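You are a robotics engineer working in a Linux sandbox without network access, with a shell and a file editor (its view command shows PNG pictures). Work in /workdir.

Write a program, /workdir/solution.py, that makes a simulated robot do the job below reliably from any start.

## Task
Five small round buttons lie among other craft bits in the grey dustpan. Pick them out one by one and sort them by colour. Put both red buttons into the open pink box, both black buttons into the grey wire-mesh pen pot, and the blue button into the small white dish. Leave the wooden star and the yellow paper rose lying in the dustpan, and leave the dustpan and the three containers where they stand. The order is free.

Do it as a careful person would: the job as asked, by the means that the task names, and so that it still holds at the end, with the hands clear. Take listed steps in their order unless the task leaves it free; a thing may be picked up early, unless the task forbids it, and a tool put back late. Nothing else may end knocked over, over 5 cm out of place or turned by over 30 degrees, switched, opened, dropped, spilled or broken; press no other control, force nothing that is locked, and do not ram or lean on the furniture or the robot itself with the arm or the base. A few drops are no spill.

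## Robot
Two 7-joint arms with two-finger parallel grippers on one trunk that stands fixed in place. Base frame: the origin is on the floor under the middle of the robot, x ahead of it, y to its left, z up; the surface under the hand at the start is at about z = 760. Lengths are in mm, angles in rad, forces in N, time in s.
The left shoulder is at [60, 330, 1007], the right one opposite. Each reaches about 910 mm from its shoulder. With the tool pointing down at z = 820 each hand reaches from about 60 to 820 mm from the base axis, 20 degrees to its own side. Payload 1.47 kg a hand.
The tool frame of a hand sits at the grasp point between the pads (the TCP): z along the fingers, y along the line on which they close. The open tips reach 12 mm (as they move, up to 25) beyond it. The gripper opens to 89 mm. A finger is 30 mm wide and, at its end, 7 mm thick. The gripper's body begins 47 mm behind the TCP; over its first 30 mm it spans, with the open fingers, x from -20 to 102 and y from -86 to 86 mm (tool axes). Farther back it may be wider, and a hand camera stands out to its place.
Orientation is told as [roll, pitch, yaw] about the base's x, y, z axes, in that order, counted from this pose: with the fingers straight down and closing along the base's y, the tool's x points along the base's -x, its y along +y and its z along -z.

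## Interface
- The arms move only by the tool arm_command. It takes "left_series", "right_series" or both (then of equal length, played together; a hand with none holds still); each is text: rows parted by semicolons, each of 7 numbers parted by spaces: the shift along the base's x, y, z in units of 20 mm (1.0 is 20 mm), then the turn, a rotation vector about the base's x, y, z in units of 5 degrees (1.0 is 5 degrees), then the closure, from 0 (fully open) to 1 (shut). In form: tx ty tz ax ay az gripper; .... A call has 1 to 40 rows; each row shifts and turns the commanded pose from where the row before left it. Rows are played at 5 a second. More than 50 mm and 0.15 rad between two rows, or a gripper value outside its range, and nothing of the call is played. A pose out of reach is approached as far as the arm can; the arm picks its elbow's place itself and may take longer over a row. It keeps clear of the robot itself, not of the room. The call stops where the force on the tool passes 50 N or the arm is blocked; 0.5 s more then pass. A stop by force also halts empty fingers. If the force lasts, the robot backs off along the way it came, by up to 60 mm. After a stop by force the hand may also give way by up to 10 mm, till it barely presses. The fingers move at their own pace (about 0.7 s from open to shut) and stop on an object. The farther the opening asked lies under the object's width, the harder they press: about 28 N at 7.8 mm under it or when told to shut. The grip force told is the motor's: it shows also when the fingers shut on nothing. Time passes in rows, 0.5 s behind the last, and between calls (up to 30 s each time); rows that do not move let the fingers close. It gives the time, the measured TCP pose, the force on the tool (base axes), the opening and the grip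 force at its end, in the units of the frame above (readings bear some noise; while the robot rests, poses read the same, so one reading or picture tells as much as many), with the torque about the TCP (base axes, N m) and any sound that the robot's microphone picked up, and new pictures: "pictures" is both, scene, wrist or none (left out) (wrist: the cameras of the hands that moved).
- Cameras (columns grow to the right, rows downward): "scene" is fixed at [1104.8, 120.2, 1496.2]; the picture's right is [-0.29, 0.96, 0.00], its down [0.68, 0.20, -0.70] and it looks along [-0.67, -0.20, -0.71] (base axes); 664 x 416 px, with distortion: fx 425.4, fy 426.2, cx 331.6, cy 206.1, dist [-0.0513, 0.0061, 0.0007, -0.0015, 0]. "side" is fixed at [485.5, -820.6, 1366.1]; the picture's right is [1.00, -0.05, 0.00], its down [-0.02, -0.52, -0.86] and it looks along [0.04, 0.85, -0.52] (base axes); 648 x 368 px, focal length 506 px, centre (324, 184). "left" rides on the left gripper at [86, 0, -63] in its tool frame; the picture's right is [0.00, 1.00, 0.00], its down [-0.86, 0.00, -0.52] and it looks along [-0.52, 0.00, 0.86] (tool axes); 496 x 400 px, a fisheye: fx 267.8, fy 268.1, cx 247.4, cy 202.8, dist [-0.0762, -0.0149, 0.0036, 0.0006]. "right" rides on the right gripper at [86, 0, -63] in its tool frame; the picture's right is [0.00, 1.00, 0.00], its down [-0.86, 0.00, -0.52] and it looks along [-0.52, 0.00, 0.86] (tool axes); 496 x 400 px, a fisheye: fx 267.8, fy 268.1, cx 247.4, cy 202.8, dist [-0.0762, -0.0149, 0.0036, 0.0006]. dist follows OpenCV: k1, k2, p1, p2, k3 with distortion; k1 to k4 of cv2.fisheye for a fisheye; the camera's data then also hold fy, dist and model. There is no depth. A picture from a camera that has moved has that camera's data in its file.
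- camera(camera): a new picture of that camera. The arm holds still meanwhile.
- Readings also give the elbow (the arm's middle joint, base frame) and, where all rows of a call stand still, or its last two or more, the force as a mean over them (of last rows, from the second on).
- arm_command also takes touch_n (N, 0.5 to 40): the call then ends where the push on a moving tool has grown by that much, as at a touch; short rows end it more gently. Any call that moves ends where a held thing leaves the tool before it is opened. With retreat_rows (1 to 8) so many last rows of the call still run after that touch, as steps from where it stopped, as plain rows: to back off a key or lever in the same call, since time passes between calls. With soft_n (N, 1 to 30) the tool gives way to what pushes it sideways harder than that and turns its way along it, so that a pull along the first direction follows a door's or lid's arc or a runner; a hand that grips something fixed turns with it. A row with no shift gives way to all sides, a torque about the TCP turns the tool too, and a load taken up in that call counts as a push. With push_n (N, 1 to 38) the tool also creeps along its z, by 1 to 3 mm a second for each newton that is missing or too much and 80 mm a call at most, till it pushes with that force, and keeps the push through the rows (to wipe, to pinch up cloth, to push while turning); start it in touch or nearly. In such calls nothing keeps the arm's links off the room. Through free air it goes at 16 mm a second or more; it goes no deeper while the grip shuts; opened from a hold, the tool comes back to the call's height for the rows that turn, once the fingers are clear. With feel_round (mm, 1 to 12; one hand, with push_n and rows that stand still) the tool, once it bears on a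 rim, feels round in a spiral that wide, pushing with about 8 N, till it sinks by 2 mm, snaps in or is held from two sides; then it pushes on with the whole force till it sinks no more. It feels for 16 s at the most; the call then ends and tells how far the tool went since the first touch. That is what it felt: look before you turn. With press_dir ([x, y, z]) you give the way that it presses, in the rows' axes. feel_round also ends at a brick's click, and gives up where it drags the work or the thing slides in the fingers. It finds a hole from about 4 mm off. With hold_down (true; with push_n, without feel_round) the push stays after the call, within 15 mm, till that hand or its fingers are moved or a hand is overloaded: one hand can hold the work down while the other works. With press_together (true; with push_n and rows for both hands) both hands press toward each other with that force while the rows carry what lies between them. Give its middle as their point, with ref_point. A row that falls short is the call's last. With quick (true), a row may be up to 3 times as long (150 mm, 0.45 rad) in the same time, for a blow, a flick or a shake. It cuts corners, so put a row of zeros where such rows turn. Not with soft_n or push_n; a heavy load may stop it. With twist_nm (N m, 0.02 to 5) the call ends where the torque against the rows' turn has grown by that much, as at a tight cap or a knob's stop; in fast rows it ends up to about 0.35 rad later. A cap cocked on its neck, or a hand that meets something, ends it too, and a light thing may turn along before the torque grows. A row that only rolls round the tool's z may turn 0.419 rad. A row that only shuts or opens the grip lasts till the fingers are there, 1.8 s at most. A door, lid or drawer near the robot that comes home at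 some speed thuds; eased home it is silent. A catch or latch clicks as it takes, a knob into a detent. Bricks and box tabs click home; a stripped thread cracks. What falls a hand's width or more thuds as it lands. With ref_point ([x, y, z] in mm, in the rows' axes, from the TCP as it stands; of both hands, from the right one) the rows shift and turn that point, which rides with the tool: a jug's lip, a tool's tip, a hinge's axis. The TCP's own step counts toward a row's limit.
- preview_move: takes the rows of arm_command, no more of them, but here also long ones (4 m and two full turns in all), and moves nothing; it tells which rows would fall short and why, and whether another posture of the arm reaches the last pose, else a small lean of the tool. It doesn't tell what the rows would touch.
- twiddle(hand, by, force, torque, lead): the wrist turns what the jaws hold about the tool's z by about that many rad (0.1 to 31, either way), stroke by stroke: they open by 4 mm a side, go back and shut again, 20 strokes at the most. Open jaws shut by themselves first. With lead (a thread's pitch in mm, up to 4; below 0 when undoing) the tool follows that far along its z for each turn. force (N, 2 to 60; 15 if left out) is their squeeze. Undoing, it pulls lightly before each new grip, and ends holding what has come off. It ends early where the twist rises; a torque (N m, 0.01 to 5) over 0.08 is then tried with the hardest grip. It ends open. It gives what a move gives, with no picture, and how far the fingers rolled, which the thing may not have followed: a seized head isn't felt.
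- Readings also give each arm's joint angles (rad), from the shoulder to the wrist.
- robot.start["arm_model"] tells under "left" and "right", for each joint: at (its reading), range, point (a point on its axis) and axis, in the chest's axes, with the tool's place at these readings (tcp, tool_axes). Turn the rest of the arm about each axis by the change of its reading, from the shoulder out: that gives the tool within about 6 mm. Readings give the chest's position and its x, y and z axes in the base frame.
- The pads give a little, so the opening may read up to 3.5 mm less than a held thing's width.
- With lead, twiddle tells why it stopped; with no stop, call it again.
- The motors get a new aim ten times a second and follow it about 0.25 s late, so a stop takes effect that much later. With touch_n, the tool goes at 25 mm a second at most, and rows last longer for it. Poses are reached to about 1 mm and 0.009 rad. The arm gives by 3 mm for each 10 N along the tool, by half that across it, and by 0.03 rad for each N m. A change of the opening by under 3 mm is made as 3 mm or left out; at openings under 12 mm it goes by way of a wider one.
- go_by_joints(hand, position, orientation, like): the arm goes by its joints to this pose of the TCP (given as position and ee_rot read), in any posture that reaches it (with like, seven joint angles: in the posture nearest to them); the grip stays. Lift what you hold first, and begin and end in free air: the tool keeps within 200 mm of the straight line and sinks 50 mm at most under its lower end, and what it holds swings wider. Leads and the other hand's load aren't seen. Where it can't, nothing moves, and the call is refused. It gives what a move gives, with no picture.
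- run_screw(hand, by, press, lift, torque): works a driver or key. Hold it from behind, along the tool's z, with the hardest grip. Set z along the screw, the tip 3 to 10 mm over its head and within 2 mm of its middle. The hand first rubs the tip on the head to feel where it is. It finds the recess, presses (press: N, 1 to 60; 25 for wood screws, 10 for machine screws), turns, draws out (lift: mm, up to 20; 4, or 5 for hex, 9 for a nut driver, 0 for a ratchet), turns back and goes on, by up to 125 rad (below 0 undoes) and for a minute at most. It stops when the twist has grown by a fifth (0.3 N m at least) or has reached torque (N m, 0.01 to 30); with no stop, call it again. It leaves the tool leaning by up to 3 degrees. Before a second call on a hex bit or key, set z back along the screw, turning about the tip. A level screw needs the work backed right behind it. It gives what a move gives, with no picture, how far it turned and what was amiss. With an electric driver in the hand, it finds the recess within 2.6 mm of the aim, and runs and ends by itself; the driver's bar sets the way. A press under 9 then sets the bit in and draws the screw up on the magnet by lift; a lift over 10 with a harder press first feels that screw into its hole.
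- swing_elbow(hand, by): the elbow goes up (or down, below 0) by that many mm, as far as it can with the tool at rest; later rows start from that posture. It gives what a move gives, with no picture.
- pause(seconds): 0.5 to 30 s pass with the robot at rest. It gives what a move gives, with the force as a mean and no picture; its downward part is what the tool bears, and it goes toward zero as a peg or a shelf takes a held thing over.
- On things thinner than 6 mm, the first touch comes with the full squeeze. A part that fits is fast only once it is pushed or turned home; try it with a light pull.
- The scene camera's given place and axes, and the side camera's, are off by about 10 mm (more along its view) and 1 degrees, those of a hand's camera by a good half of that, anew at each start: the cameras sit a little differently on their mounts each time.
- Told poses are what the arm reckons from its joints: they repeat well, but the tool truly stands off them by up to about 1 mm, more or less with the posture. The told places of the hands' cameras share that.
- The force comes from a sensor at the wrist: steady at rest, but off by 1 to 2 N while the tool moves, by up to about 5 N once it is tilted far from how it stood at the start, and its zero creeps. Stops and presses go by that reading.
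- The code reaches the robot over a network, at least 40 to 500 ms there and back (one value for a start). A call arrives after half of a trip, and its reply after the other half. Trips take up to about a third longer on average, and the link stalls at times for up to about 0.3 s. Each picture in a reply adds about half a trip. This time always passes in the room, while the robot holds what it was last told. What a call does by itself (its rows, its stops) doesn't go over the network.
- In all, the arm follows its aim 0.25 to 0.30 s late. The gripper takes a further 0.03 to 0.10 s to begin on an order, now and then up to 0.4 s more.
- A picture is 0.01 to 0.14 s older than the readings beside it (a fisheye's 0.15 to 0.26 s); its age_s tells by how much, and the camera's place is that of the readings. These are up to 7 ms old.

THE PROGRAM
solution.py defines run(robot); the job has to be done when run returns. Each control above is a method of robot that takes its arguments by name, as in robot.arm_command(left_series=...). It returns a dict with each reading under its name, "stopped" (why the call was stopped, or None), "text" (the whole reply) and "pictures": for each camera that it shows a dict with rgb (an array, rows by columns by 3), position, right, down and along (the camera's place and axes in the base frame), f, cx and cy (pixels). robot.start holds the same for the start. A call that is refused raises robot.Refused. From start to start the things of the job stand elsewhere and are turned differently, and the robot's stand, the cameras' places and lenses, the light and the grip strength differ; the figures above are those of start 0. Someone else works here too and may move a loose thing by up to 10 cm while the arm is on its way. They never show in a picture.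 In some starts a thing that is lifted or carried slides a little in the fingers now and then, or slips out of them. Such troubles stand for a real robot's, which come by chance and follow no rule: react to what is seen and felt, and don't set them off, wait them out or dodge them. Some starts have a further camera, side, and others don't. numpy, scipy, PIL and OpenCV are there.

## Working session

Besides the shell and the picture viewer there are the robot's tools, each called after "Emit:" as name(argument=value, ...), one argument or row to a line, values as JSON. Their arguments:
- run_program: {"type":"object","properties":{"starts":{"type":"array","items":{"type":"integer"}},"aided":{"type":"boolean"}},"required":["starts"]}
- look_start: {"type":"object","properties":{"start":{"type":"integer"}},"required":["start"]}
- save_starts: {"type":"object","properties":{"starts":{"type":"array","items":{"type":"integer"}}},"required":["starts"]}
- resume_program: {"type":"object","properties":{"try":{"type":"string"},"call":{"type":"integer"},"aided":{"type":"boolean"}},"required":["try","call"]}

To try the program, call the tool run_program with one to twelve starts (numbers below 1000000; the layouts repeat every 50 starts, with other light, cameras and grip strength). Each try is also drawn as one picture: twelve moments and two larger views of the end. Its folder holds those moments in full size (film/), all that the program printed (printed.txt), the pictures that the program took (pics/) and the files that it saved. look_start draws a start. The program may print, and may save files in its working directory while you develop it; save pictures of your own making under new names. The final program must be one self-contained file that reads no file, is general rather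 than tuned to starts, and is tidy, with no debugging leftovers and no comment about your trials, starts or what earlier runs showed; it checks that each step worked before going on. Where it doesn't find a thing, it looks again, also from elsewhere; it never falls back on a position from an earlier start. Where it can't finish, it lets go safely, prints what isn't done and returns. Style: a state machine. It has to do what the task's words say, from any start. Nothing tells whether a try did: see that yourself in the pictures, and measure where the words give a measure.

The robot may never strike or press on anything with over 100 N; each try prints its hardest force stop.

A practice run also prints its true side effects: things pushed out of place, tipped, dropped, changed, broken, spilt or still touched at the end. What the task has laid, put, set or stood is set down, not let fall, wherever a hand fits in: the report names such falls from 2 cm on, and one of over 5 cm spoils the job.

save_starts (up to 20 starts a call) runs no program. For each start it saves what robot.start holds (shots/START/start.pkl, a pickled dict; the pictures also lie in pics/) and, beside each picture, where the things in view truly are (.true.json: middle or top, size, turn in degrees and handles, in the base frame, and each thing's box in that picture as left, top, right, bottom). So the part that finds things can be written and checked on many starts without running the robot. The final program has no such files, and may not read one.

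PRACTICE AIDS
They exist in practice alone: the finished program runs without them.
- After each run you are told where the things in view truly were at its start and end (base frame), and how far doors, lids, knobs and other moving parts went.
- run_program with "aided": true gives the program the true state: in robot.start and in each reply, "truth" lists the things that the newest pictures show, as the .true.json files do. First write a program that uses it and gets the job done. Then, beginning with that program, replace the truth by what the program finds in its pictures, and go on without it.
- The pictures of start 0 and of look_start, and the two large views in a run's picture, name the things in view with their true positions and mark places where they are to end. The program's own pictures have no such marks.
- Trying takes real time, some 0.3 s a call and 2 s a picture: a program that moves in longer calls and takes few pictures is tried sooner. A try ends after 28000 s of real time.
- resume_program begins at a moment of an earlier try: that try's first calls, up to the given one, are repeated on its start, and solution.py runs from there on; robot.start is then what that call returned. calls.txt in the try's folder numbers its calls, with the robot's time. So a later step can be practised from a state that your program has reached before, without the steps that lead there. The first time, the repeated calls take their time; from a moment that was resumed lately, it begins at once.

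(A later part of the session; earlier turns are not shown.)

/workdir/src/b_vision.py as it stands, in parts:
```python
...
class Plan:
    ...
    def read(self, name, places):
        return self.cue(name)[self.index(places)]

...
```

Emit:
run_program(
  starts=[1203,1210,1216,1222,1228,1233,1237,1238,1241,1245,1246,1249],
)

```text
start 1203: the program ran to its end; ended at 232 s after 77 calls; force stops 0; side effects: none; picture: runs/020_start1203/film.png
truly, at the start (base frame, mm): button middle [430.0, -12.0, 765.0], turned -90.0 degrees; gift box middle [590.0, -62.0, 780.0], turned -90.0 degrees; button middle [310.0, -12.0, 765.0], turned -90.0 degrees; button middle [310.0, -82.0, 766.0], turned -90.0 degrees; pen pot middle [314.0, -323.0, 809.0], turned 170.0 degrees; button middle [370.0, -72.0, 766.0], turned -90.0 degrees; button middle [430.0, -82.0, 766.0], turned -90.0 degrees; bead dish middle [715.0, -259.0, 775.0], turned 173.0 degrees; rolled paper rose middle [370.0, 3.0, 769.0], turned -90.0 degrees; dustpan middle [370.0, -4.0, 792.0], turned -90.0 degrees; wooden star middle [470.0, -44.0, 766.0], turned -90.0 degrees; masking tape roll middle [420.0, -400.0, 769.0], turned -90.0 degrees
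truly, at the end (base frame, mm): button middle [560.0, -37.0, 764.0], turned -178.0 degrees; gift box middle [590.0, -62.0, 780.0], turned -90.0 degrees; button middle [590.0, -62.0, 764.0], turned -131.0 degrees; button middle [312.0, -323.0, 766.0], turned -102.0 degrees; pen pot middle [313.0, -323.0, 809.0], turned 170.0 degrees; button middle [306.0, -338.0, 768.0], turned -102.0 degrees; button middle [716.0, -260.0, 770.0], turned -120.0 degrees; bead dish middle [715.0, -259.0, 775.0], turned 173.0 degrees; wooden star middle [467.0, -41.0, 766.0], turned -91.0 degrees; dustpan middle [368.0, 0.0, 792.0], turned -91.0 degrees; masking tape roll middle [420.0, -400.0, 769.0], turned -90.0 degrees; rolled paper rose middle [368.0, 7.0, 769.0], turned -91.0 degrees; cardboard base middle [349.0, 578.0, 765.0], turned 0.0 degrees; glue bottle cap middle [825.0, -325.0, 880.0], turned -105.0 degrees
truly, parts that move: printer print key slides from 0 (shut) to 2 (open) mm: -0 at the start, -0 to -0 on the way, -0 at the end; printer power key slides from 0 (shut) to 2 (open) mm: -0 at the start, -0 to -0 on the way, -0 at the end; glue gun stand turns from 0 (shut) to 95 (open) degrees: 0.2 at the start, 0.2 to 0.2 on the way, 0.2 at the end
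all buttons sorted

start 1210: the program ran to its end; ended at 259 s after 77 calls; force stops 0; side effects: none; picture: runs/020_start1210/film.png
truly, at the start (base frame, mm): button middle [430.0, 9.0, 765.0], turned -90.0 degrees; gift box middle [588.0, 109.0, 780.0], turned 85.0 degrees; button middle [310.0, 9.0, 765.0], turned -90.0 degrees; button middle [310.0, -61.0, 766.0], turned -90.0 degrees; pen pot middle [662.0, -178.0, 809.0], turned 6.0 degrees; button middle [370.0, -51.0, 766.0], turned -90.0 degrees; button middle [430.0, -61.0, 766.0], turned -90.0 degrees; bead dish middle [797.0, -168.0, 775.0], turned 153.0 degrees; rolled paper rose middle [370.0, 24.0, 769.0], turned -90.0 degrees; dustpan middle [370.0, 17.0, 792.0], turned -90.0 degrees; wooden star middle [470.0, -23.0, 766.0], turned -90.0 degrees
truly, at the end (base frame, mm): button middle [587.0, 109.0, 764.0], turned -167.0 degrees; gift box middle [588.0, 109.0, 780.0], turned 85.0 degrees; button middle [583.0, 58.0, 764.0], turned -92.0 degrees; button middle [660.0, -176.0, 766.0], turned -119.0 degrees; pen pot middle [661.0, -176.0, 809.0], turned 5.0 degrees; button middle [663.0, -173.0, 769.0], turned -109.0 degrees; button middle [796.0, -168.0, 770.0], turned -116.0 degrees; bead dish middle [797.0, -168.0, 775.0], turned 153.0 degrees; wooden star middle [469.0, -20.0, 766.0], turned -90.0 degrees; dustpan middle [369.0, 20.0, 792.0], turned -90.0 degrees; masking tape roll middle [420.0, -400.0, 769.0], turned -90.0 degrees; rolled paper rose middle [369.0, 27.0, 769.0], turned -90.0 degrees; cardboard base middle [349.0, 578.0, 765.0], turned 0.0 degrees; glue bottle cap middle [825.0, -325.0, 880.0], turned -105.0 degrees
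truly, parts that move: printer print key slides from 0 (shut) to 2 (open) mm: -0 at the start, -0 to -0 on the way, -0 at the end; printer power key slides from 0 (shut) to 2 (open) mm: -0 at the start, -0 to -0 on the way, -0 at the end
all buttons sorted

start 1216: the program ran to its end; ended at 240 s after 77 calls; force stops 0; side effects: none; picture: runs/020_start1216/film.png
truly, at the start (base frame, mm): button middle [430.0, 149.0, 765.0], turned -90.0 degrees; gift box middle [590.0, 99.0, 780.0], turned -90.0 degrees; button middle [310.0, 149.0, 765.0], turned -90.0 degrees; button middle [310.0, 79.0, 766.0], turned -90.0 degrees; pen pot middle [645.0, -196.0, 809.0], turned 136.0 degrees; button middle [370.0, 89.0, 766.0], turned -90.0 degrees; button middle [430.0, 79.0, 766.0], turned -90.0 degrees; bead dish middle [484.0, -124.0, 775.0], turned -69.0 degrees; rolled paper rose middle [370.0, 164.0, 769.0], turned -90.0 degrees; dustpan middle [370.0, 157.0, 792.0], turned -90.0 degrees; wooden star middle [470.0, 117.0, 766.0], turned -90.0 degrees; masking tape roll middle [420.0, -350.0, 769.0], turned -90.0 degrees
truly, at the end (base frame, mm): button middle [587.0, 98.0, 764.0], turned -164.0 degrees; gift box middle [590.0, 99.0, 780.0], turned -90.0 degrees; button middle [589.0, 48.0, 764.0], turned -72.0 degrees; button middle [645.0, -197.0, 766.0], turned -153.0 degrees; pen pot middle [645.0, -197.0, 809.0], turned 137.0 degrees; button middle [644.0, -197.0, 769.0], turned -133.0 degrees; button middle [486.0, -123.0, 770.0], turned -111.0 degrees; bead dish middle [484.0, -124.0, 775.0], turned -69.0 degrees; masking tape roll middle [420.0, -350.0, 769.0], turned -90.0 degrees; cardboard base middle [349.0,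 628.0, 765.0], turned 0.0 degrees; green paper sheet middle [650.0, -418.0, 762.0], its own corners [[541.0, -273.0, 761.0], [549.0, -568.0, 770.0], [759.0, -561.0, 774.0], [751.0, -267.0, 761.0]], 100% lying open; glue bottle cap middle [825.0, -275.0, 880.0], turned -105.0 degrees; wooden star middle [470.0, 119.0, 766.0], turned -90.0 degrees; dustpan middle [371.0, 158.0, 792.0], turned -90.0 degrees
truly, parts that move: printer print key slides from 0 (shut) to 2 (open) mm: -0 at the start, -0 to -0 on the way, -0 at the end; printer power key slides from 0 (shut) to 2 (open) mm: -0 at the start, -0 to -0 on the way, -0 at the end; glue gun stand turns from 0 (shut) to 95 (open) degrees: 0.2 at the start, 0.2 to 0.2 on the way, 0.2 at the end
all buttons sorted

start 1222: the program ran to its end; ended at 233 s after 80 calls; force stops 0; side effects: none; picture: runs/020_start1222/film.png
truly, at the start (base frame, mm): button middle [480.0, 47.0, 765.0], turned -90.0 degrees; gift box middle [820.0, -105.0, 780.0], turned 148.0 degrees; button middle [360.0, 47.0, 765.0], turned -90.0 degrees; button middle [360.0, -23.0, 766.0], turned -90.0 degrees; pen pot middle [352.0, -254.0, 809.0], turned 6.0 degrees; button middle [420.0, -13.0, 766.0], turned -90.0 degrees; button middle [480.0, -23.0, 766.0], turned -90.0 degrees; bead dish middle [635.0, -158.0, 775.0], turned 5.0 degrees; masking tape roll middle [470.0, -350.0, 769.0], turned -90.0 degrees; rolled paper rose middle [420.0, 62.0, 769.0], turned -90.0 degrees; dustpan middle [420.0, 55.0, 792.0], turned -90.0 degrees; wooden star middle [520.0, 15.0, 766.0], turned -90.0 degrees; gift box lid middle [390.0, -550.0, 768.0], turned -90.0 degrees
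truly, at the end (base frame, mm): button middle [818.0, -106.0, 764.0], turned -163.0 degrees; gift box middle [820.0, -105.0, 780.0], turned 148.0 degrees; button middle [778.0, -80.0, 764.0], turned -166.0 degrees; button middle [352.0, -254.0, 766.0], turned -86.0 degrees; pen pot middle [352.0, -255.0, 809.0], turned 5.0 degrees; button middle [355.0, -254.0, 769.0], turned -108.0 degrees; button middle [637.0, -157.0, 770.0], turned -111.0 degrees; bead dish middle [635.0, -158.0, 775.0], turned 5.0 degrees; masking tape roll middle [470.0, -350.0, 769.0], turned -90.0 degrees; dustpan middle [419.0, 58.0, 792.0], turned -91.0 degrees; wooden star middle [519.0, 17.0, 766.0], turned -91.0 degrees; rolled paper rose middle [419.0, 65.0, 769.0], turned -91.0 degrees; cardboard base middle [399.0, 628.0, 765.0], turned 0.0 degrees; green paper sheet middle [700.0, -418.0, 762.0], its own corners [[591.0, -273.0, 761.0], [599.0, -568.0, 770.0], [809.0, -561.0, 774.0], [801.0, -267.0, 761.0]], 100% lying open
truly, parts that move: printer print key slides from 0 (shut) to 2 (open) mm: -0 at the start, -0 to -0 on the way, -0 at the end; printer power key slides from 0 (shut) to 2 (open) mm: -0 at the start, -0 to -0 on the way, -0 at the end
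all buttons sorted

start 1228: the program ran to its end; ended at 244 s after 84 calls; force stops 0; side effects: none; picture: runs/020_start1228/film.png
truly, at the start (base frame, mm): button middle [608.0, 120.0, 765.0], turned -90.0 degrees; gift box middle [768.0, 70.0, 780.0], turned -90.0 degrees; button middle [488.0, 120.0, 765.0], turned -90.0 degrees; button middle [488.0, 50.0, 766.0], turned -90.0 degrees; pen pot middle [589.0, -226.0, 809.0], turned 87.0 degrees; button middle [548.0, 60.0, 766.0], turned -90.0 degrees; button middle [608.0, 50.0, 766.0], turned -90.0 degrees; bead dish middle [915.0, -108.0, 775.0], turned 162.0 degrees; masking tape roll middle [520.0, -350.0, 769.0], turned -90.0 degrees; rolled paper rose middle [548.0, 135.0, 769.0], turned -90.0 degrees; dustpan middle [548.0, 128.0, 792.0], turned -90.0 degrees
truly, at the end (base frame, mm): button middle [767.0, 70.0, 764.0], turned -160.0 degrees; gift box middle [768.0, 70.0, 780.0], turned -90.0 degrees; button middle [799.0, 46.0, 764.0], turned -116.0 degrees; button middle [579.0, -217.0, 766.0], turned -113.0 degrees; pen pot middle [589.0, -225.0, 809.0], turned 88.0 degrees; button middle [601.0, -229.0, 766.0], turned -109.0 degrees; button middle [915.0, -108.0, 770.0], turned -113.0 degrees; bead dish middle [914.0, -108.0, 775.0], turned 164.0 degrees; masking tape roll middle [520.0, -350.0, 769.0], turned -90.0 degrees; cardboard base middle [449.0, 628.0, 765.0], turned 0.0 degrees; dustpan middle [548.0, 129.0, 792.0], turned -90.0 degrees
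truly, parts that move: printer print key slides from 0 (shut) to 2 (open) mm: -0 at the start, -0 to -0 on the way, -0 at the end; printer power key slides from 0 (shut) to 2 (open) mm: -0 at the start, -0 to -0 on the way, -0 at the end
all buttons sorted

start 1233: the program ran to its end; ended at 243 s after 80 calls; force stops 0; side effects: none; picture: runs/020_start1233/film.png
truly, at the start (base frame, mm): button middle [530.0, 218.0, 765.0], turned -90.0 degrees; gift box middle [690.0, 168.0, 780.0], turned -90.0 degrees; button middle [410.0, 218.0, 765.0], turned -90.0 degrees; button middle [410.0, 148.0, 766.0], turned -90.0 degrees; pen pot middle [743.0, -111.0, 809.0], turned -174.0 degrees; button middle [470.0, 158.0, 766.0], turned -90.0 degrees; button middle [530.0, 148.0, 766.0], turned -90.0 degrees; bead dish middle [804.0, 3.0, 775.0], turned 90.0 degrees; dustpan middle [470.0, 226.0, 792.0], turned -90.0 degrees; rolled paper rose middle [470.0, 233.0, 769.0], turned -90.0 degrees
truly, at the end (base frame, mm): button middle [689.0, 170.0, 764.0], turned -100.0 degrees; gift box middle [690.0, 168.0, 780.0], turned -90.0 degrees; button middle [718.0, 142.0, 764.0], turned -101.0 degrees; button middle [740.0, -109.0, 766.0], turned -128.0 degrees; pen pot middle [741.0, -113.0, 809.0], turned -173.0 degrees; button middle [740.0, -111.0, 769.0], turned -112.0 degrees; button middle [805.0, 4.0, 770.0], turned -109.0 degrees; bead dish middle [804.0, 3.0, 775.0], turned 90.0 degrees; masking tape roll middle [520.0, -350.0, 769.0], turned -90.0 degrees; cardboard base middle [449.0, 628.0, 765.0], turned 0.0 degrees
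truly, parts that move: printer print key slides from 0 (shut) to 2 (open) mm: -0 at the start, -0 to -0 on the way, -0 at the end; printer power key slides from 0 (shut) to 2 (open) mm: -0 at the start, -0 to -0 on the way, -0 at the end
all buttons sorted

start 1237: the program ran to its end; ended at 268 s after 85 calls; force stops 0; side effects: none; picture: runs/020_start1237/film.png
truly, at the start (base frame, mm): button middle [416.0, 70.0, 765.0], turned -90.0 degrees; gift box middle [576.0, 20.0, 780.0], turned -90.0 degrees; button middle [296.0, 70.0, 765.0], turned -90.0 degrees; button middle [296.0, 0.0, 766.0], turned -90.0 degrees; pen pot middle [487.0, -233.0, 809.0], turned 59.0 degrees; button middle [356.0, 10.0, 766.0], turned -90.0 degrees; button middle [416.0, 0.0, 766.0], turned -90.0 degrees; bead dish middle [674.0, -247.0, 775.0], turned 115.0 degrees; rolled paper rose middle [356.0, 85.0, 769.0], turned -90.0 degrees; dustpan middle [356.0, 78.0, 792.0], turned -90.0 degrees; wooden star middle [456.0, 38.0, 766.0], turned -90.0 degrees; masking tape roll middle [470.0, -400.0, 769.0], turned -90.0 degrees
truly, at the end (base frame, mm): button middle [574.0, 17.0, 764.0], turned -167.0 degrees; gift box middle [576.0, 20.0, 780.0], turned -90.0 degrees; button middle [575.0, -32.0, 764.0], turned -75.0 degrees; button middle [486.0, -235.0, 766.0], turned -166.0 degrees; pen pot middle [487.0, -234.0, 809.0], turned 58.0 degrees; button middle [485.0, -231.0, 779.0], turned 163.0 degrees; button middle [676.0, -247.0, 770.0], turned -123.0 degrees; bead dish middle [674.0, -247.0, 775.0], turned 115.0 degrees; masking tape roll middle [470.0, -400.0, 769.0], turned -90.0 degrees; wooden star middle [455.0, 40.0, 766.0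], turned -91.0 degrees; cardboard base middle [399.0, 578.0, 765.0], turned 0.0 degrees; dustpan middle [356.0, 81.0, 792.0], turned -91.0 degrees; rolled paper rose middle [356.0, 88.0, 769.0], turned -91.0 degrees
truly, parts that move: printer print key slides from 0 (shut) to 2 (open) mm: -0 at the start, -0 to -0 on the way, -0 at the end
a black button slipped out of the fingers
all buttons sorted

start 1238: the program ran to its end; ended at 219 s after 78 calls; force stops 0; side effects: none; picture: runs/020_start1238/film.png
truly, at the start (base frame, mm): button middle [530.0, 155.0, 765.0], turned -90.0 degrees; gift box middle [690.0, 105.0, 780.0], turned -90.0 degrees; button middle [410.0, 155.0, 765.0], turned -90.0 degrees; button middle [410.0, 85.0, 766.0], turned -90.0 degrees; pen pot middle [567.0, -229.0, 809.0], turned -169.0 degrees; button middle [470.0, 95.0, 766.0], turned -90.0 degrees; button middle [530.0, 85.0, 766.0], turned -90.0 degrees; bead dish middle [639.0, -71.0, 775.0], turned 180.0 degrees; rolled paper rose middle [470.0, 170.0, 769.0], turned -90.0 degrees; dustpan middle [470.0, 163.0, 792.0], turned -90.0 degrees; wooden star middle [570.0, 123.0, 766.0], turned -90.0 degrees
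truly, at the end (base frame, mm): button middle [690.0, 104.0, 764.0], turned -146.0 degrees; gift box middle [690.0, 105.0, 780.0], turned -90.0 degrees; button middle [659.0, 130.0, 764.0], turned -148.0 degrees; button middle [566.0, -225.0, 766.0], turned -126.0 degrees; pen pot middle [567.0, -228.0, 809.0], turned -169.0 degrees; button middle [567.0, -204.0, 766.0], turned 154.0 degrees; button middle [640.0, -70.0, 770.0], turned -107.0 degrees; bead dish middle [639.0, -71.0, 775.0], turned 180.0 degrees; masking tape roll middle [520.0, -350.0, 769.0], turned -90.0 degrees; cardboard base middle [449.0, 628.0, 765.0], turned 0.0 degrees; dustpan middle [470.0, 164.0, 792.0], turned -90.0 degrees
truly, parts that move: printer power key slides from 0 (shut) to 2 (open) mm: -0 at the start, -0 to -0 on the way, -0 at the end; printer print key slides from 0 (shut) to 2 (open) mm: -0 at the start, -0 to -0 on the way, -0 at the end
all buttons sorted

start 1241: the program ran to its end; ended at 227 s after 78 calls; force stops 0; side effects: none; picture: runs/020_start1241/film.png
truly, at the start (base frame, mm): button middle [430.0, 66.0, 765.0], turned -90.0 degrees; gift box middle [590.0, 16.0, 780.0], turned -90.0 degrees; button middle [310.0, 66.0, 765.0], turned -90.0 degrees; button middle [310.0, -4.0, 766.0], turned -90.0 degrees; pen pot middle [292.0, -251.0, 809.0], turned -100.0 degrees; button middle [370.0, 6.0, 766.0], turned -90.0 degrees; button middle [430.0, -4.0, 766.0], turned -90.0 degrees; bead dish middle [687.0, -143.0, 775.0], turned -6.0 degrees; rolled paper rose middle [370.0, 81.0, 769.0], turned -90.0 degrees; dustpan middle [370.0, 74.0, 792.0], turned -90.0 degrees; masking tape roll middle [420.0, -350.0, 769.0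], turned -90.0 degrees; wooden star middle [470.0, 34.0, 766.0], turned -90.0 degrees; gift box lid middle [340.0, -550.0, 768.0], turned -90.0 degrees; green paper sheet middle [650.0, -418.0, 762.0], its own corners [[541.0, -273.0, 761.0], [549.0, -568.0, 770.0], [759.0, -561.0, 774.0], [751.0, -267.0, 761.0]], 100% lying open
truly, at the end (base frame, mm): button middle [588.0, 13.0, 764.0], turned -165.0 degrees; gift box middle [590.0, 16.0, 780.0], turned -90.0 degrees; button middle [559.0, 40.0, 764.0], turned -156.0 degrees; button middle [289.0, -252.0, 766.0], turned -126.0 degrees; pen pot middle [292.0, -253.0, 809.0], turned -99.0 degrees; button middle [280.0, -242.0, 769.0], turned -112.0 degrees; button middle [690.0, -143.0, 770.0], turned -115.0 degrees; bead dish middle [687.0, -143.0, 775.0], turned -6.0 degrees; masking tape roll middle [420.0, -350.0, 769.0], turned -90.0 degrees; wooden star middle [468.0, 37.0, 766.0], turned -91.0 degrees; dustpan middle [368.0, 77.0, 792.0], turned -91.0 degrees; cardboard base middle [349.0, 628.0, 765.0], turned 0.0 degrees; rolled paper rose middle [368.0, 84.0, 769.0], turned -91.0 degrees; green paper sheet middle [650.0, -418.0, 762.0], its own corners [[541.0, -273.0, 761.0], [549.0, -568.0, 770.0], [759.0, -561.0, 774.0], [751.0, -267.0, 761.0]], 100% lying open; glue bottle cap middle [825.0, -275.0, 880.0], turned -105.0 degrees
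truly, parts that move: printer print key slides from 0 (shut) to 2 (open) mm: -0 at the start, -0 to -0 on the way, -0 at the end; printer power key slides from 0 (shut) to 2 (open) mm: -0 at the start, -0 to -0 on the way, -0 at the end
all buttons sorted

start 1245: the program ran to its end; ended at 285 s after 93 calls; force stops 0; side effects: none; picture: runs/020_start1245/film.png
truly, at the start (base frame, mm): button middle [367.0, 170.0, 765.0], turned -90.0 degrees; gift box middle [708.0, 24.0, 780.0], turned -176.0 degrees; button middle [247.0, 170.0, 765.0], turned -90.0 degrees; button middle [247.0, 100.0, 766.0], turned -90.0 degrees; pen pot middle [294.0, -236.0, 809.0], turned -43.0 degrees; button middle [307.0, 110.0, 766.0], turned -90.0 degrees; button middle [367.0, 100.0, 766.0], turned -90.0 degrees; bead dish middle [514.0, -126.0, 775.0], turned -172.0 degrees; wooden star middle [407.0, 138.0, 766.0], turned -90.0 degrees; rolled paper rose middle [307.0, 185.0, 769.0], turned -90.0 degrees; dustpan middle [307.0, 178.0, 792.0], turned -90.0 degrees; masking tape roll middle [420.0, -300.0, 769.0], turned -90.0 degrees
truly, at the end (base frame, mm): button middle [709.0, 22.0, 764.0], turned -166.0 degrees; gift box middle [708.0, 24.0, 780.0], turned -176.0 degrees; button middle [659.0, 18.0, 764.0], turned -158.0 degrees; button middle [298.0, -239.0, 766.0], turned -163.0 degrees; pen pot middle [295.0, -238.0, 809.0], turned -44.0 degrees; button middle [289.0, -220.0, 768.0], turned -161.0 degrees; button middle [511.0, -129.0, 770.0], turned -176.0 degrees; bead dish middle [514.0, -126.0, 775.0], turned -172.0 degrees; masking tape roll middle [420.0, -300.0, 769.0], turned -90.0 degrees; green paper sheet middle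 [650.0, -368.0, 762.0], its own corners [[541.0, -223.0, 761.0], [549.0, -518.0, 770.0], [759.0, -511.0, 774.0], [751.0, -217.0, 761.0]], 100% lying open; glue bottle cap middle [825.0, -225.0, 880.0], turned -105.0 degrees; cardboard base middle [349.0, 678.0, 765.0], turned 0.0 degrees; gift box lid middle [340.0, -500.0, 768.0], turned -90.0 degrees
truly, parts that move: printer print key slides from 0 (shut) to 2 (open) mm: -0 at the start, -0 to -0 on the way, -0 at the end; printer power key slides from 0 (shut) to 2 (open) mm: -0 at the start, -0 to -0 on the way, -0 at the end
a black button slipped out of the fingers
a blue button slipped out of the fingers
all buttons sorted

start 1246: the program ran to its end; ended at 239 s after 78 calls; force stops 0; side effects: none; picture: runs/020_start1246/film.png
truly, at the start (base frame, mm): button middle [480.0, 88.0, 765.0], turned -90.0 degrees; gift box middle [801.0, -36.0, 780.0], turned -86.0 degrees; button middle [360.0, 88.0, 765.0], turned -90.0 degrees; button middle [360.0, 18.0, 766.0], turned -90.0 degrees; pen pot middle [641.0, 27.0, 809.0], turned -22.0 degrees; button middle [420.0, 28.0, 766.0], turned -90.0 degrees; button middle [480.0, 18.0, 766.0], turned -90.0 degrees; bead dish middle [533.0, -199.0, 775.0], turned -77.0 degrees; dustpan middle [420.0, 96.0, 792.0], turned -90.0 degrees; rolled paper rose middle [420.0, 103.0, 769.0], turned -90.0 degrees; wooden star middle [520.0, 56.0, 766.0], turned -90.0 degrees; masking tape roll middle [470.0, -350.0, 769.0], turned -90.0 degrees
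truly, at the end (base frame, mm): button middle [803.0, -36.0, 764.0], turned -175.0 degrees; gift box middle [801.0, -36.0, 780.0], turned -86.0 degrees; button middle [774.0, -64.0, 764.0], turned -136.0 degrees; button middle [640.0, 27.0, 766.0], turned -104.0 degrees; pen pot middle [641.0, 27.0, 809.0], turned -21.0 degrees; button middle [642.0, 27.0, 769.0], turned -93.0 degrees; button middle [535.0, -198.0, 770.0], turned -115.0 degrees; bead dish middle [533.0, -199.0, 775.0], turned -77.0 degrees; masking tape roll middle [470.0, -350.0, 769.0], turned -90.0 degrees; dustpan middle [421.0, 98.0, 792.0], turned -90.0 degrees; wooden star middle [520.0, 58.0, 766.0], turned -90.0 degrees; cardboard base middle [399.0, 628.0, 765.0], turned 0.0 degrees; rolled paper rose middle [421.0, 105.0, 769.0], turned -90.0 degrees; green paper sheet middle [700.0, -418.0, 762.0], its own corners [[591.0, -273.0, 761.0], [599.0, -568.0, 770.0], [809.0, -561.0, 774.0], [801.0, -267.0, 761.0]], 100% lying open
truly, parts that move: printer print key slides from 0 (shut) to 2 (open) mm: -0 at the start, -0 to -0 on the way, -0 at the end; printer power key slides from 0 (shut) to 2 (open) mm: -0 at the start, -0 to -0 on the way, -0 at the end
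all buttons sorted

start 1249: the program ran to its end; ended at 252 s after 77 calls; force stops 0; side effects: none; picture: runs/020_start1249/film.png
truly, at the start (base frame, mm): button middle [480.0, 167.0, 765.0], turned -90.0 degrees; gift box middle [841.0, 21.0, 780.0], turned -43.0 degrees; button middle [360.0, 167.0, 765.0], turned -90.0 degrees; button middle [360.0, 97.0, 766.0], turned -90.0 degrees; pen pot middle [691.0, -192.0, 809.0], turned -172.0 degrees; button middle [420.0, 107.0, 766.0], turned -90.0 degrees; button middle [480.0, 97.0, 766.0], turned -90.0 degrees; bead dish middle [582.0, -83.0, 775.0], turned 85.0 degrees; rolled paper rose middle [420.0, 182.0, 769.0], turned -90.0 degrees; dustpan middle [420.0, 175.0, 792.0], turned -90.0 degrees; wooden star middle [520.0, 135.0, 766.0], turned -90.0 degrees
truly, at the end (base frame, mm): button middle [842.0, 20.0, 764.0], turned -156.0 degrees; gift box middle [841.0, 21.0, 780.0], turned -43.0 degrees; button middle [802.0, 15.0, 764.0], turned -115.0 degrees; button middle [690.0, -190.0, 766.0], turned -169.0 degrees; pen pot middle [691.0, -191.0, 809.0], turned -173.0 degrees; button middle [693.0, -192.0, 769.0], turned -158.0 degrees; button middle [584.0, -83.0, 770.0], turned -110.0 degrees; bead dish middle [582.0, -83.0, 775.0], turned 85.0 degrees; masking tape roll middle [470.0, -350.0, 769.0], turned -90.0 degrees; cardboard base middle [399.0, 628.0, 765.0], turned 0.0 degrees; green paper sheet middle [700.0, -418.0, 762.0], its own corners [[591.0, -273.0, 761.0], [599.0, -568.0, 770.0], [809.0, -561.0, 774.0], [801.0, -267.0, 761.0]], 100% lying open
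truly, parts that move: glue gun stand turns from 0 (shut) to 95 (open) degrees: 0.2 at the start, 0.2 to 0.2 on the way, 0.2 at the end; printer print key slides from 0 (shut) to 2 (open) mm: -0 at the start, -0 to -0 on the way, -0 at the end; printer power key slides from 0 (shut) to 2 (open) mm: -0 at the start, -0 to -0 on the way, -0 at the end; printer lid turns from 0 (shut) to 105 (open) degrees: -0 at the start, -0 to -0 on the way, -0 at the end
all buttons sorted
```

View /workdir/runs/020_start1237/film.png

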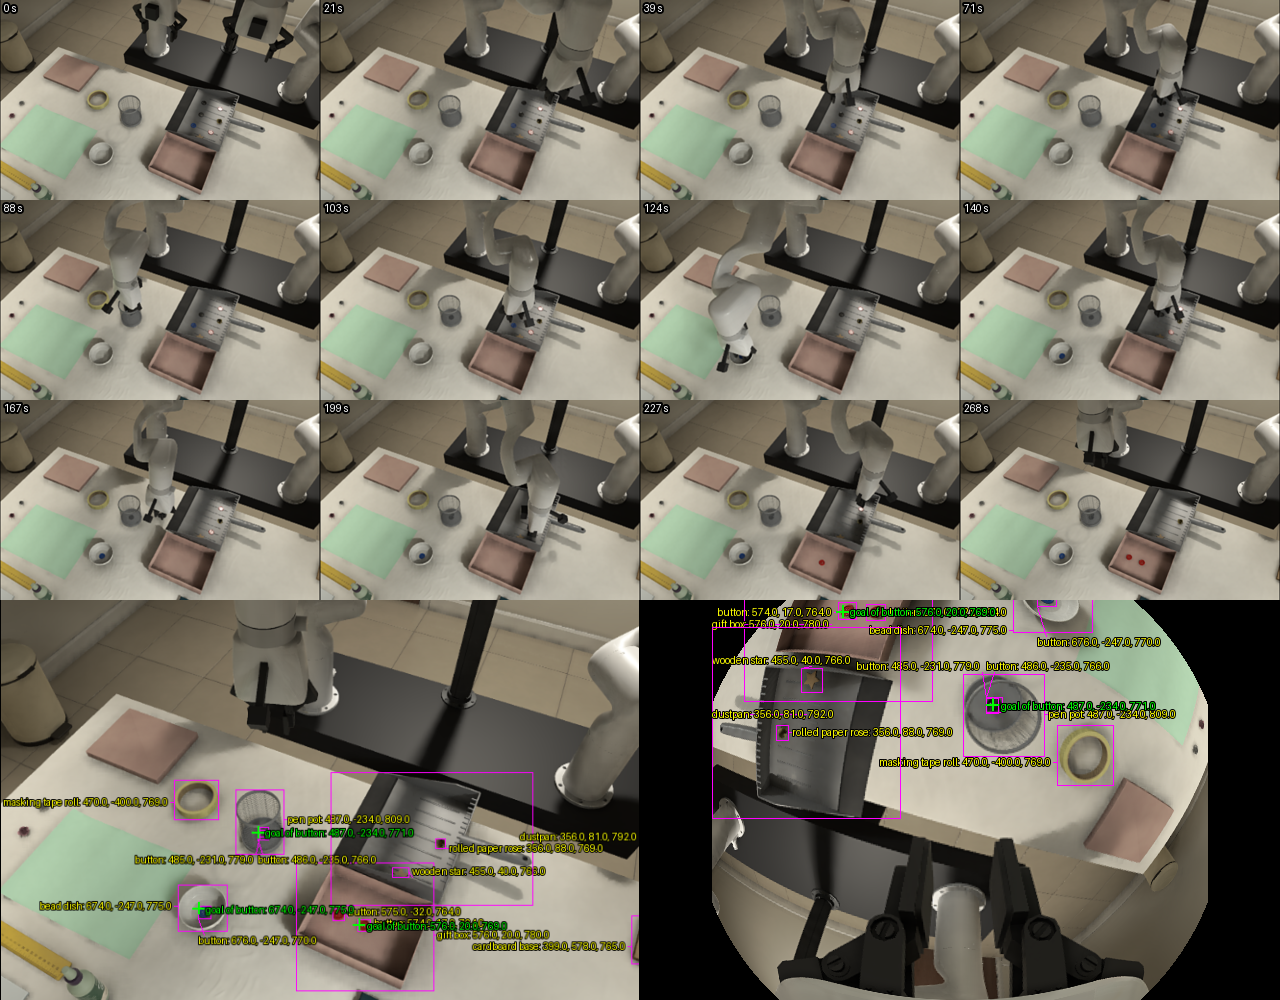

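View /workdir/runs/020_start1245/film.png

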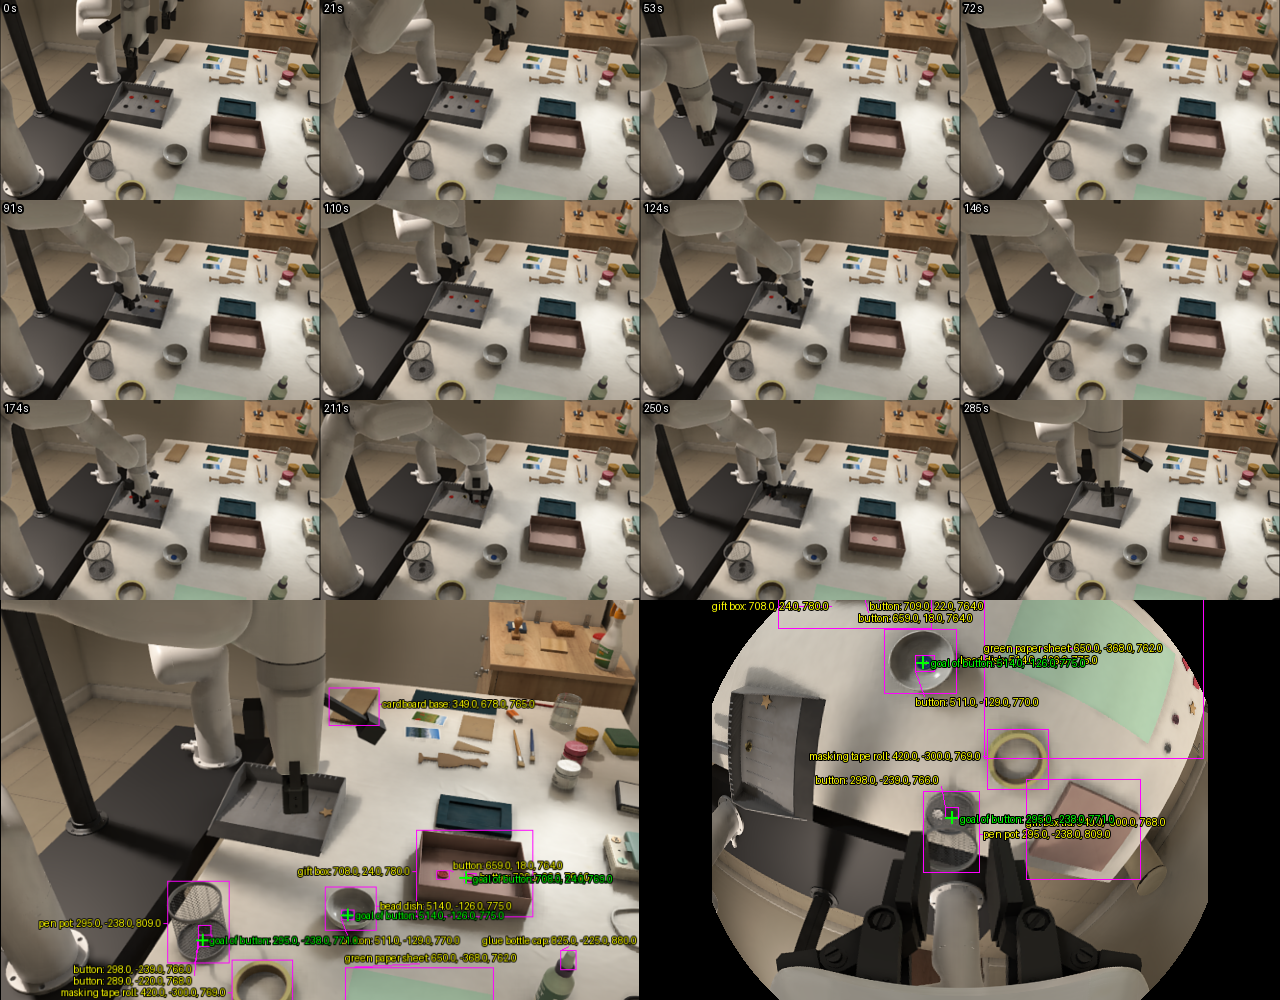

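```bash
cd /workdir && ls runs/020_start1237 runs/020_start1237/film; ls runs/020_start1237/pics | tail -14; tail -12 runs/020_start1237/calls.txt | cut -c1-160
```

```text
runs/020_start1237:
calls.txt
film
film.png
pics
printed.txt
solution.py

runs/020_start1237/film:
00_0s.png
01_21s.png
02_39s.png
03_71s.png
04_88s.png
05_103s.png
06_124s.png
07_140s.png
08_167s.png
09_199s.png
10_227s.png
11_268s.png
096_right.json
096_right.png
102_right.json
102_right.png
107_right.json
107_right.png
108_right.json
108_right.png
110_right.json
110_right.png
111_right.json
111_right.png
112_right.json
112_right.png
74 233.6 s arm_command
75 235.1 s arm_command
76 241.2 s arm_command
77 244.2 s arm_command
78 246.7 s arm_command
79 248.4 s arm_command
80 252.3 s arm_command
81 255.4 s arm_command
82 258.6 s arm_command
83 262.0 s arm_command
84 265.2 s arm_command
85 267.9 s arm_command
```

```bash
cd /workdir && ls -la && wc -l solution.py && cat src/a_head.py src/b_vision.py src/c_motion.py src/d_job.py | diff - solution.py | head -20; grep -n -E "open\(|pickle|truth|imwrite|\.save\(|aided" solution.py; python -c "import ast;ast.parse(open('solution.py').read());print('ok')"
```

```text
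total 452
drwxr-xr-x  10 agent agent  4096 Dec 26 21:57 .
drwxr-xr-x  22 root  root   4096 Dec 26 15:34 ..
-rwxr-xr-x   1 agent agent   422 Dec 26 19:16 build.sh
-rw-r--r--   1 agent agent 67055 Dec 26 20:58 but.pkl
-rw-r--r--   1 agent agent   687 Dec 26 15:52 common.py
-rw-r--r--   1 agent agent  1471 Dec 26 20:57 dbg.py
-rw-r--r--   1 agent agent  1423 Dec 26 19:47 dr.py
-rw-r--r--   1 agent agent 43389 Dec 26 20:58 false.pkl
-rw-r--r--   1 agent agent  1479 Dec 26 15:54 kin.py
-rw-r--r--   1 agent agent   566 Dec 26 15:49 ls_truth.py
-rw-r--r--   1 agent agent 34368 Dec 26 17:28 match.pkl
drwxr-xr-x   2 agent agent  4096 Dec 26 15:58 pics
drwxr-xr-x 107 agent agent  4096 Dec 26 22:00 runs
drwxr-xr-x  52 agent agent  4096 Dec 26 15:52 shots
-rw-r--r--   1 agent agent  1408 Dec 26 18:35 sm.py
-rw-r--r--   1 agent agent 69067 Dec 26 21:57 solution.py
drwxr-xr-x   2 agent agent  4096 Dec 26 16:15 src
drwxr-xr-x   2 agent agent  4096 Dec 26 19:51 src_bak_014
drwxr-xr-x   2 agent agent  4096 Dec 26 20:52 src_bak_017
drwxr-xr-x   2 agent agent  4096 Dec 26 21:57 src_bak_019
drwxr-xr-x   3 agent agent  4096 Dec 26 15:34 start0
-rw-r--r--   1 agent agent  1315 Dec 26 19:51 t_bits.py
-rw-r--r--   1 agent agent  1697 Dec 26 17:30 t_but.py
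-rw-r--r--   1 agent agent   944 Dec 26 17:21 t_but2.py
-rw-r--r--   1 agent agent  1303 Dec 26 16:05 t_coarse.py
-rw-r--r--   1 agent agent  1072 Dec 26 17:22 t_col.py
-rw-r--r--   1 agent agent  1231 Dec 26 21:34 t_cont.py
-rw-r--r--   1 agent agent   988 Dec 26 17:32 t_cover.py
-rw-r--r--   1 agent agent  1444 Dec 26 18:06 t_expo.py
-rw-r--r--   1 agent agent  1653 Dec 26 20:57 t_false.py
-rw-r--r--   1 agent agent  1334 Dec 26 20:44 t_fb.py
-rw-r--r--   1 agent agent  1238 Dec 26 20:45 t_id.py
-rw-r--r--   1 agent agent   654 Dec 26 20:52 t_id2.py
-rw-r--r--   1 agent agent  1435 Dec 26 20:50 t_lid.py
-rw-r--r--   1 agent agent  2034 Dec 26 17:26 t_match.py
-rw-r--r--   1 agent agent  1966 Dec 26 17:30 t_plan.py
-rw-r--r--   1 agent agent  1323 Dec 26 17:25 t_pot.py
-rw-r--r--   1 agent agent   860 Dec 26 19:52 t_rel.py
-rw-r--r--   1 agent agent   492 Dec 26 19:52 t_rel2.py
-rw-r--r--   1 agent agent  2189 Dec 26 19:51 t_seq.py
-rw-r--r--   1 agent agent  1346 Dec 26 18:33 t_spot.py
-rw-r--r--   1 agent agent  1351 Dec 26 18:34 t_up.py
-rw-r--r--   1 agent agent  1364 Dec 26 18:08 tr.py
-rw-r--r--   1 agent agent 69067 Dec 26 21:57 v.py
-rw-r--r--   1 agent agent  2030 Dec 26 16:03 vis0.py
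-rw-r--r--   1 agent agent  2185 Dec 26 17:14 x_lip.py
-rw-r--r--   1 agent agent  1484 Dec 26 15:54 xlib.py
1444 solution.py
ok
```

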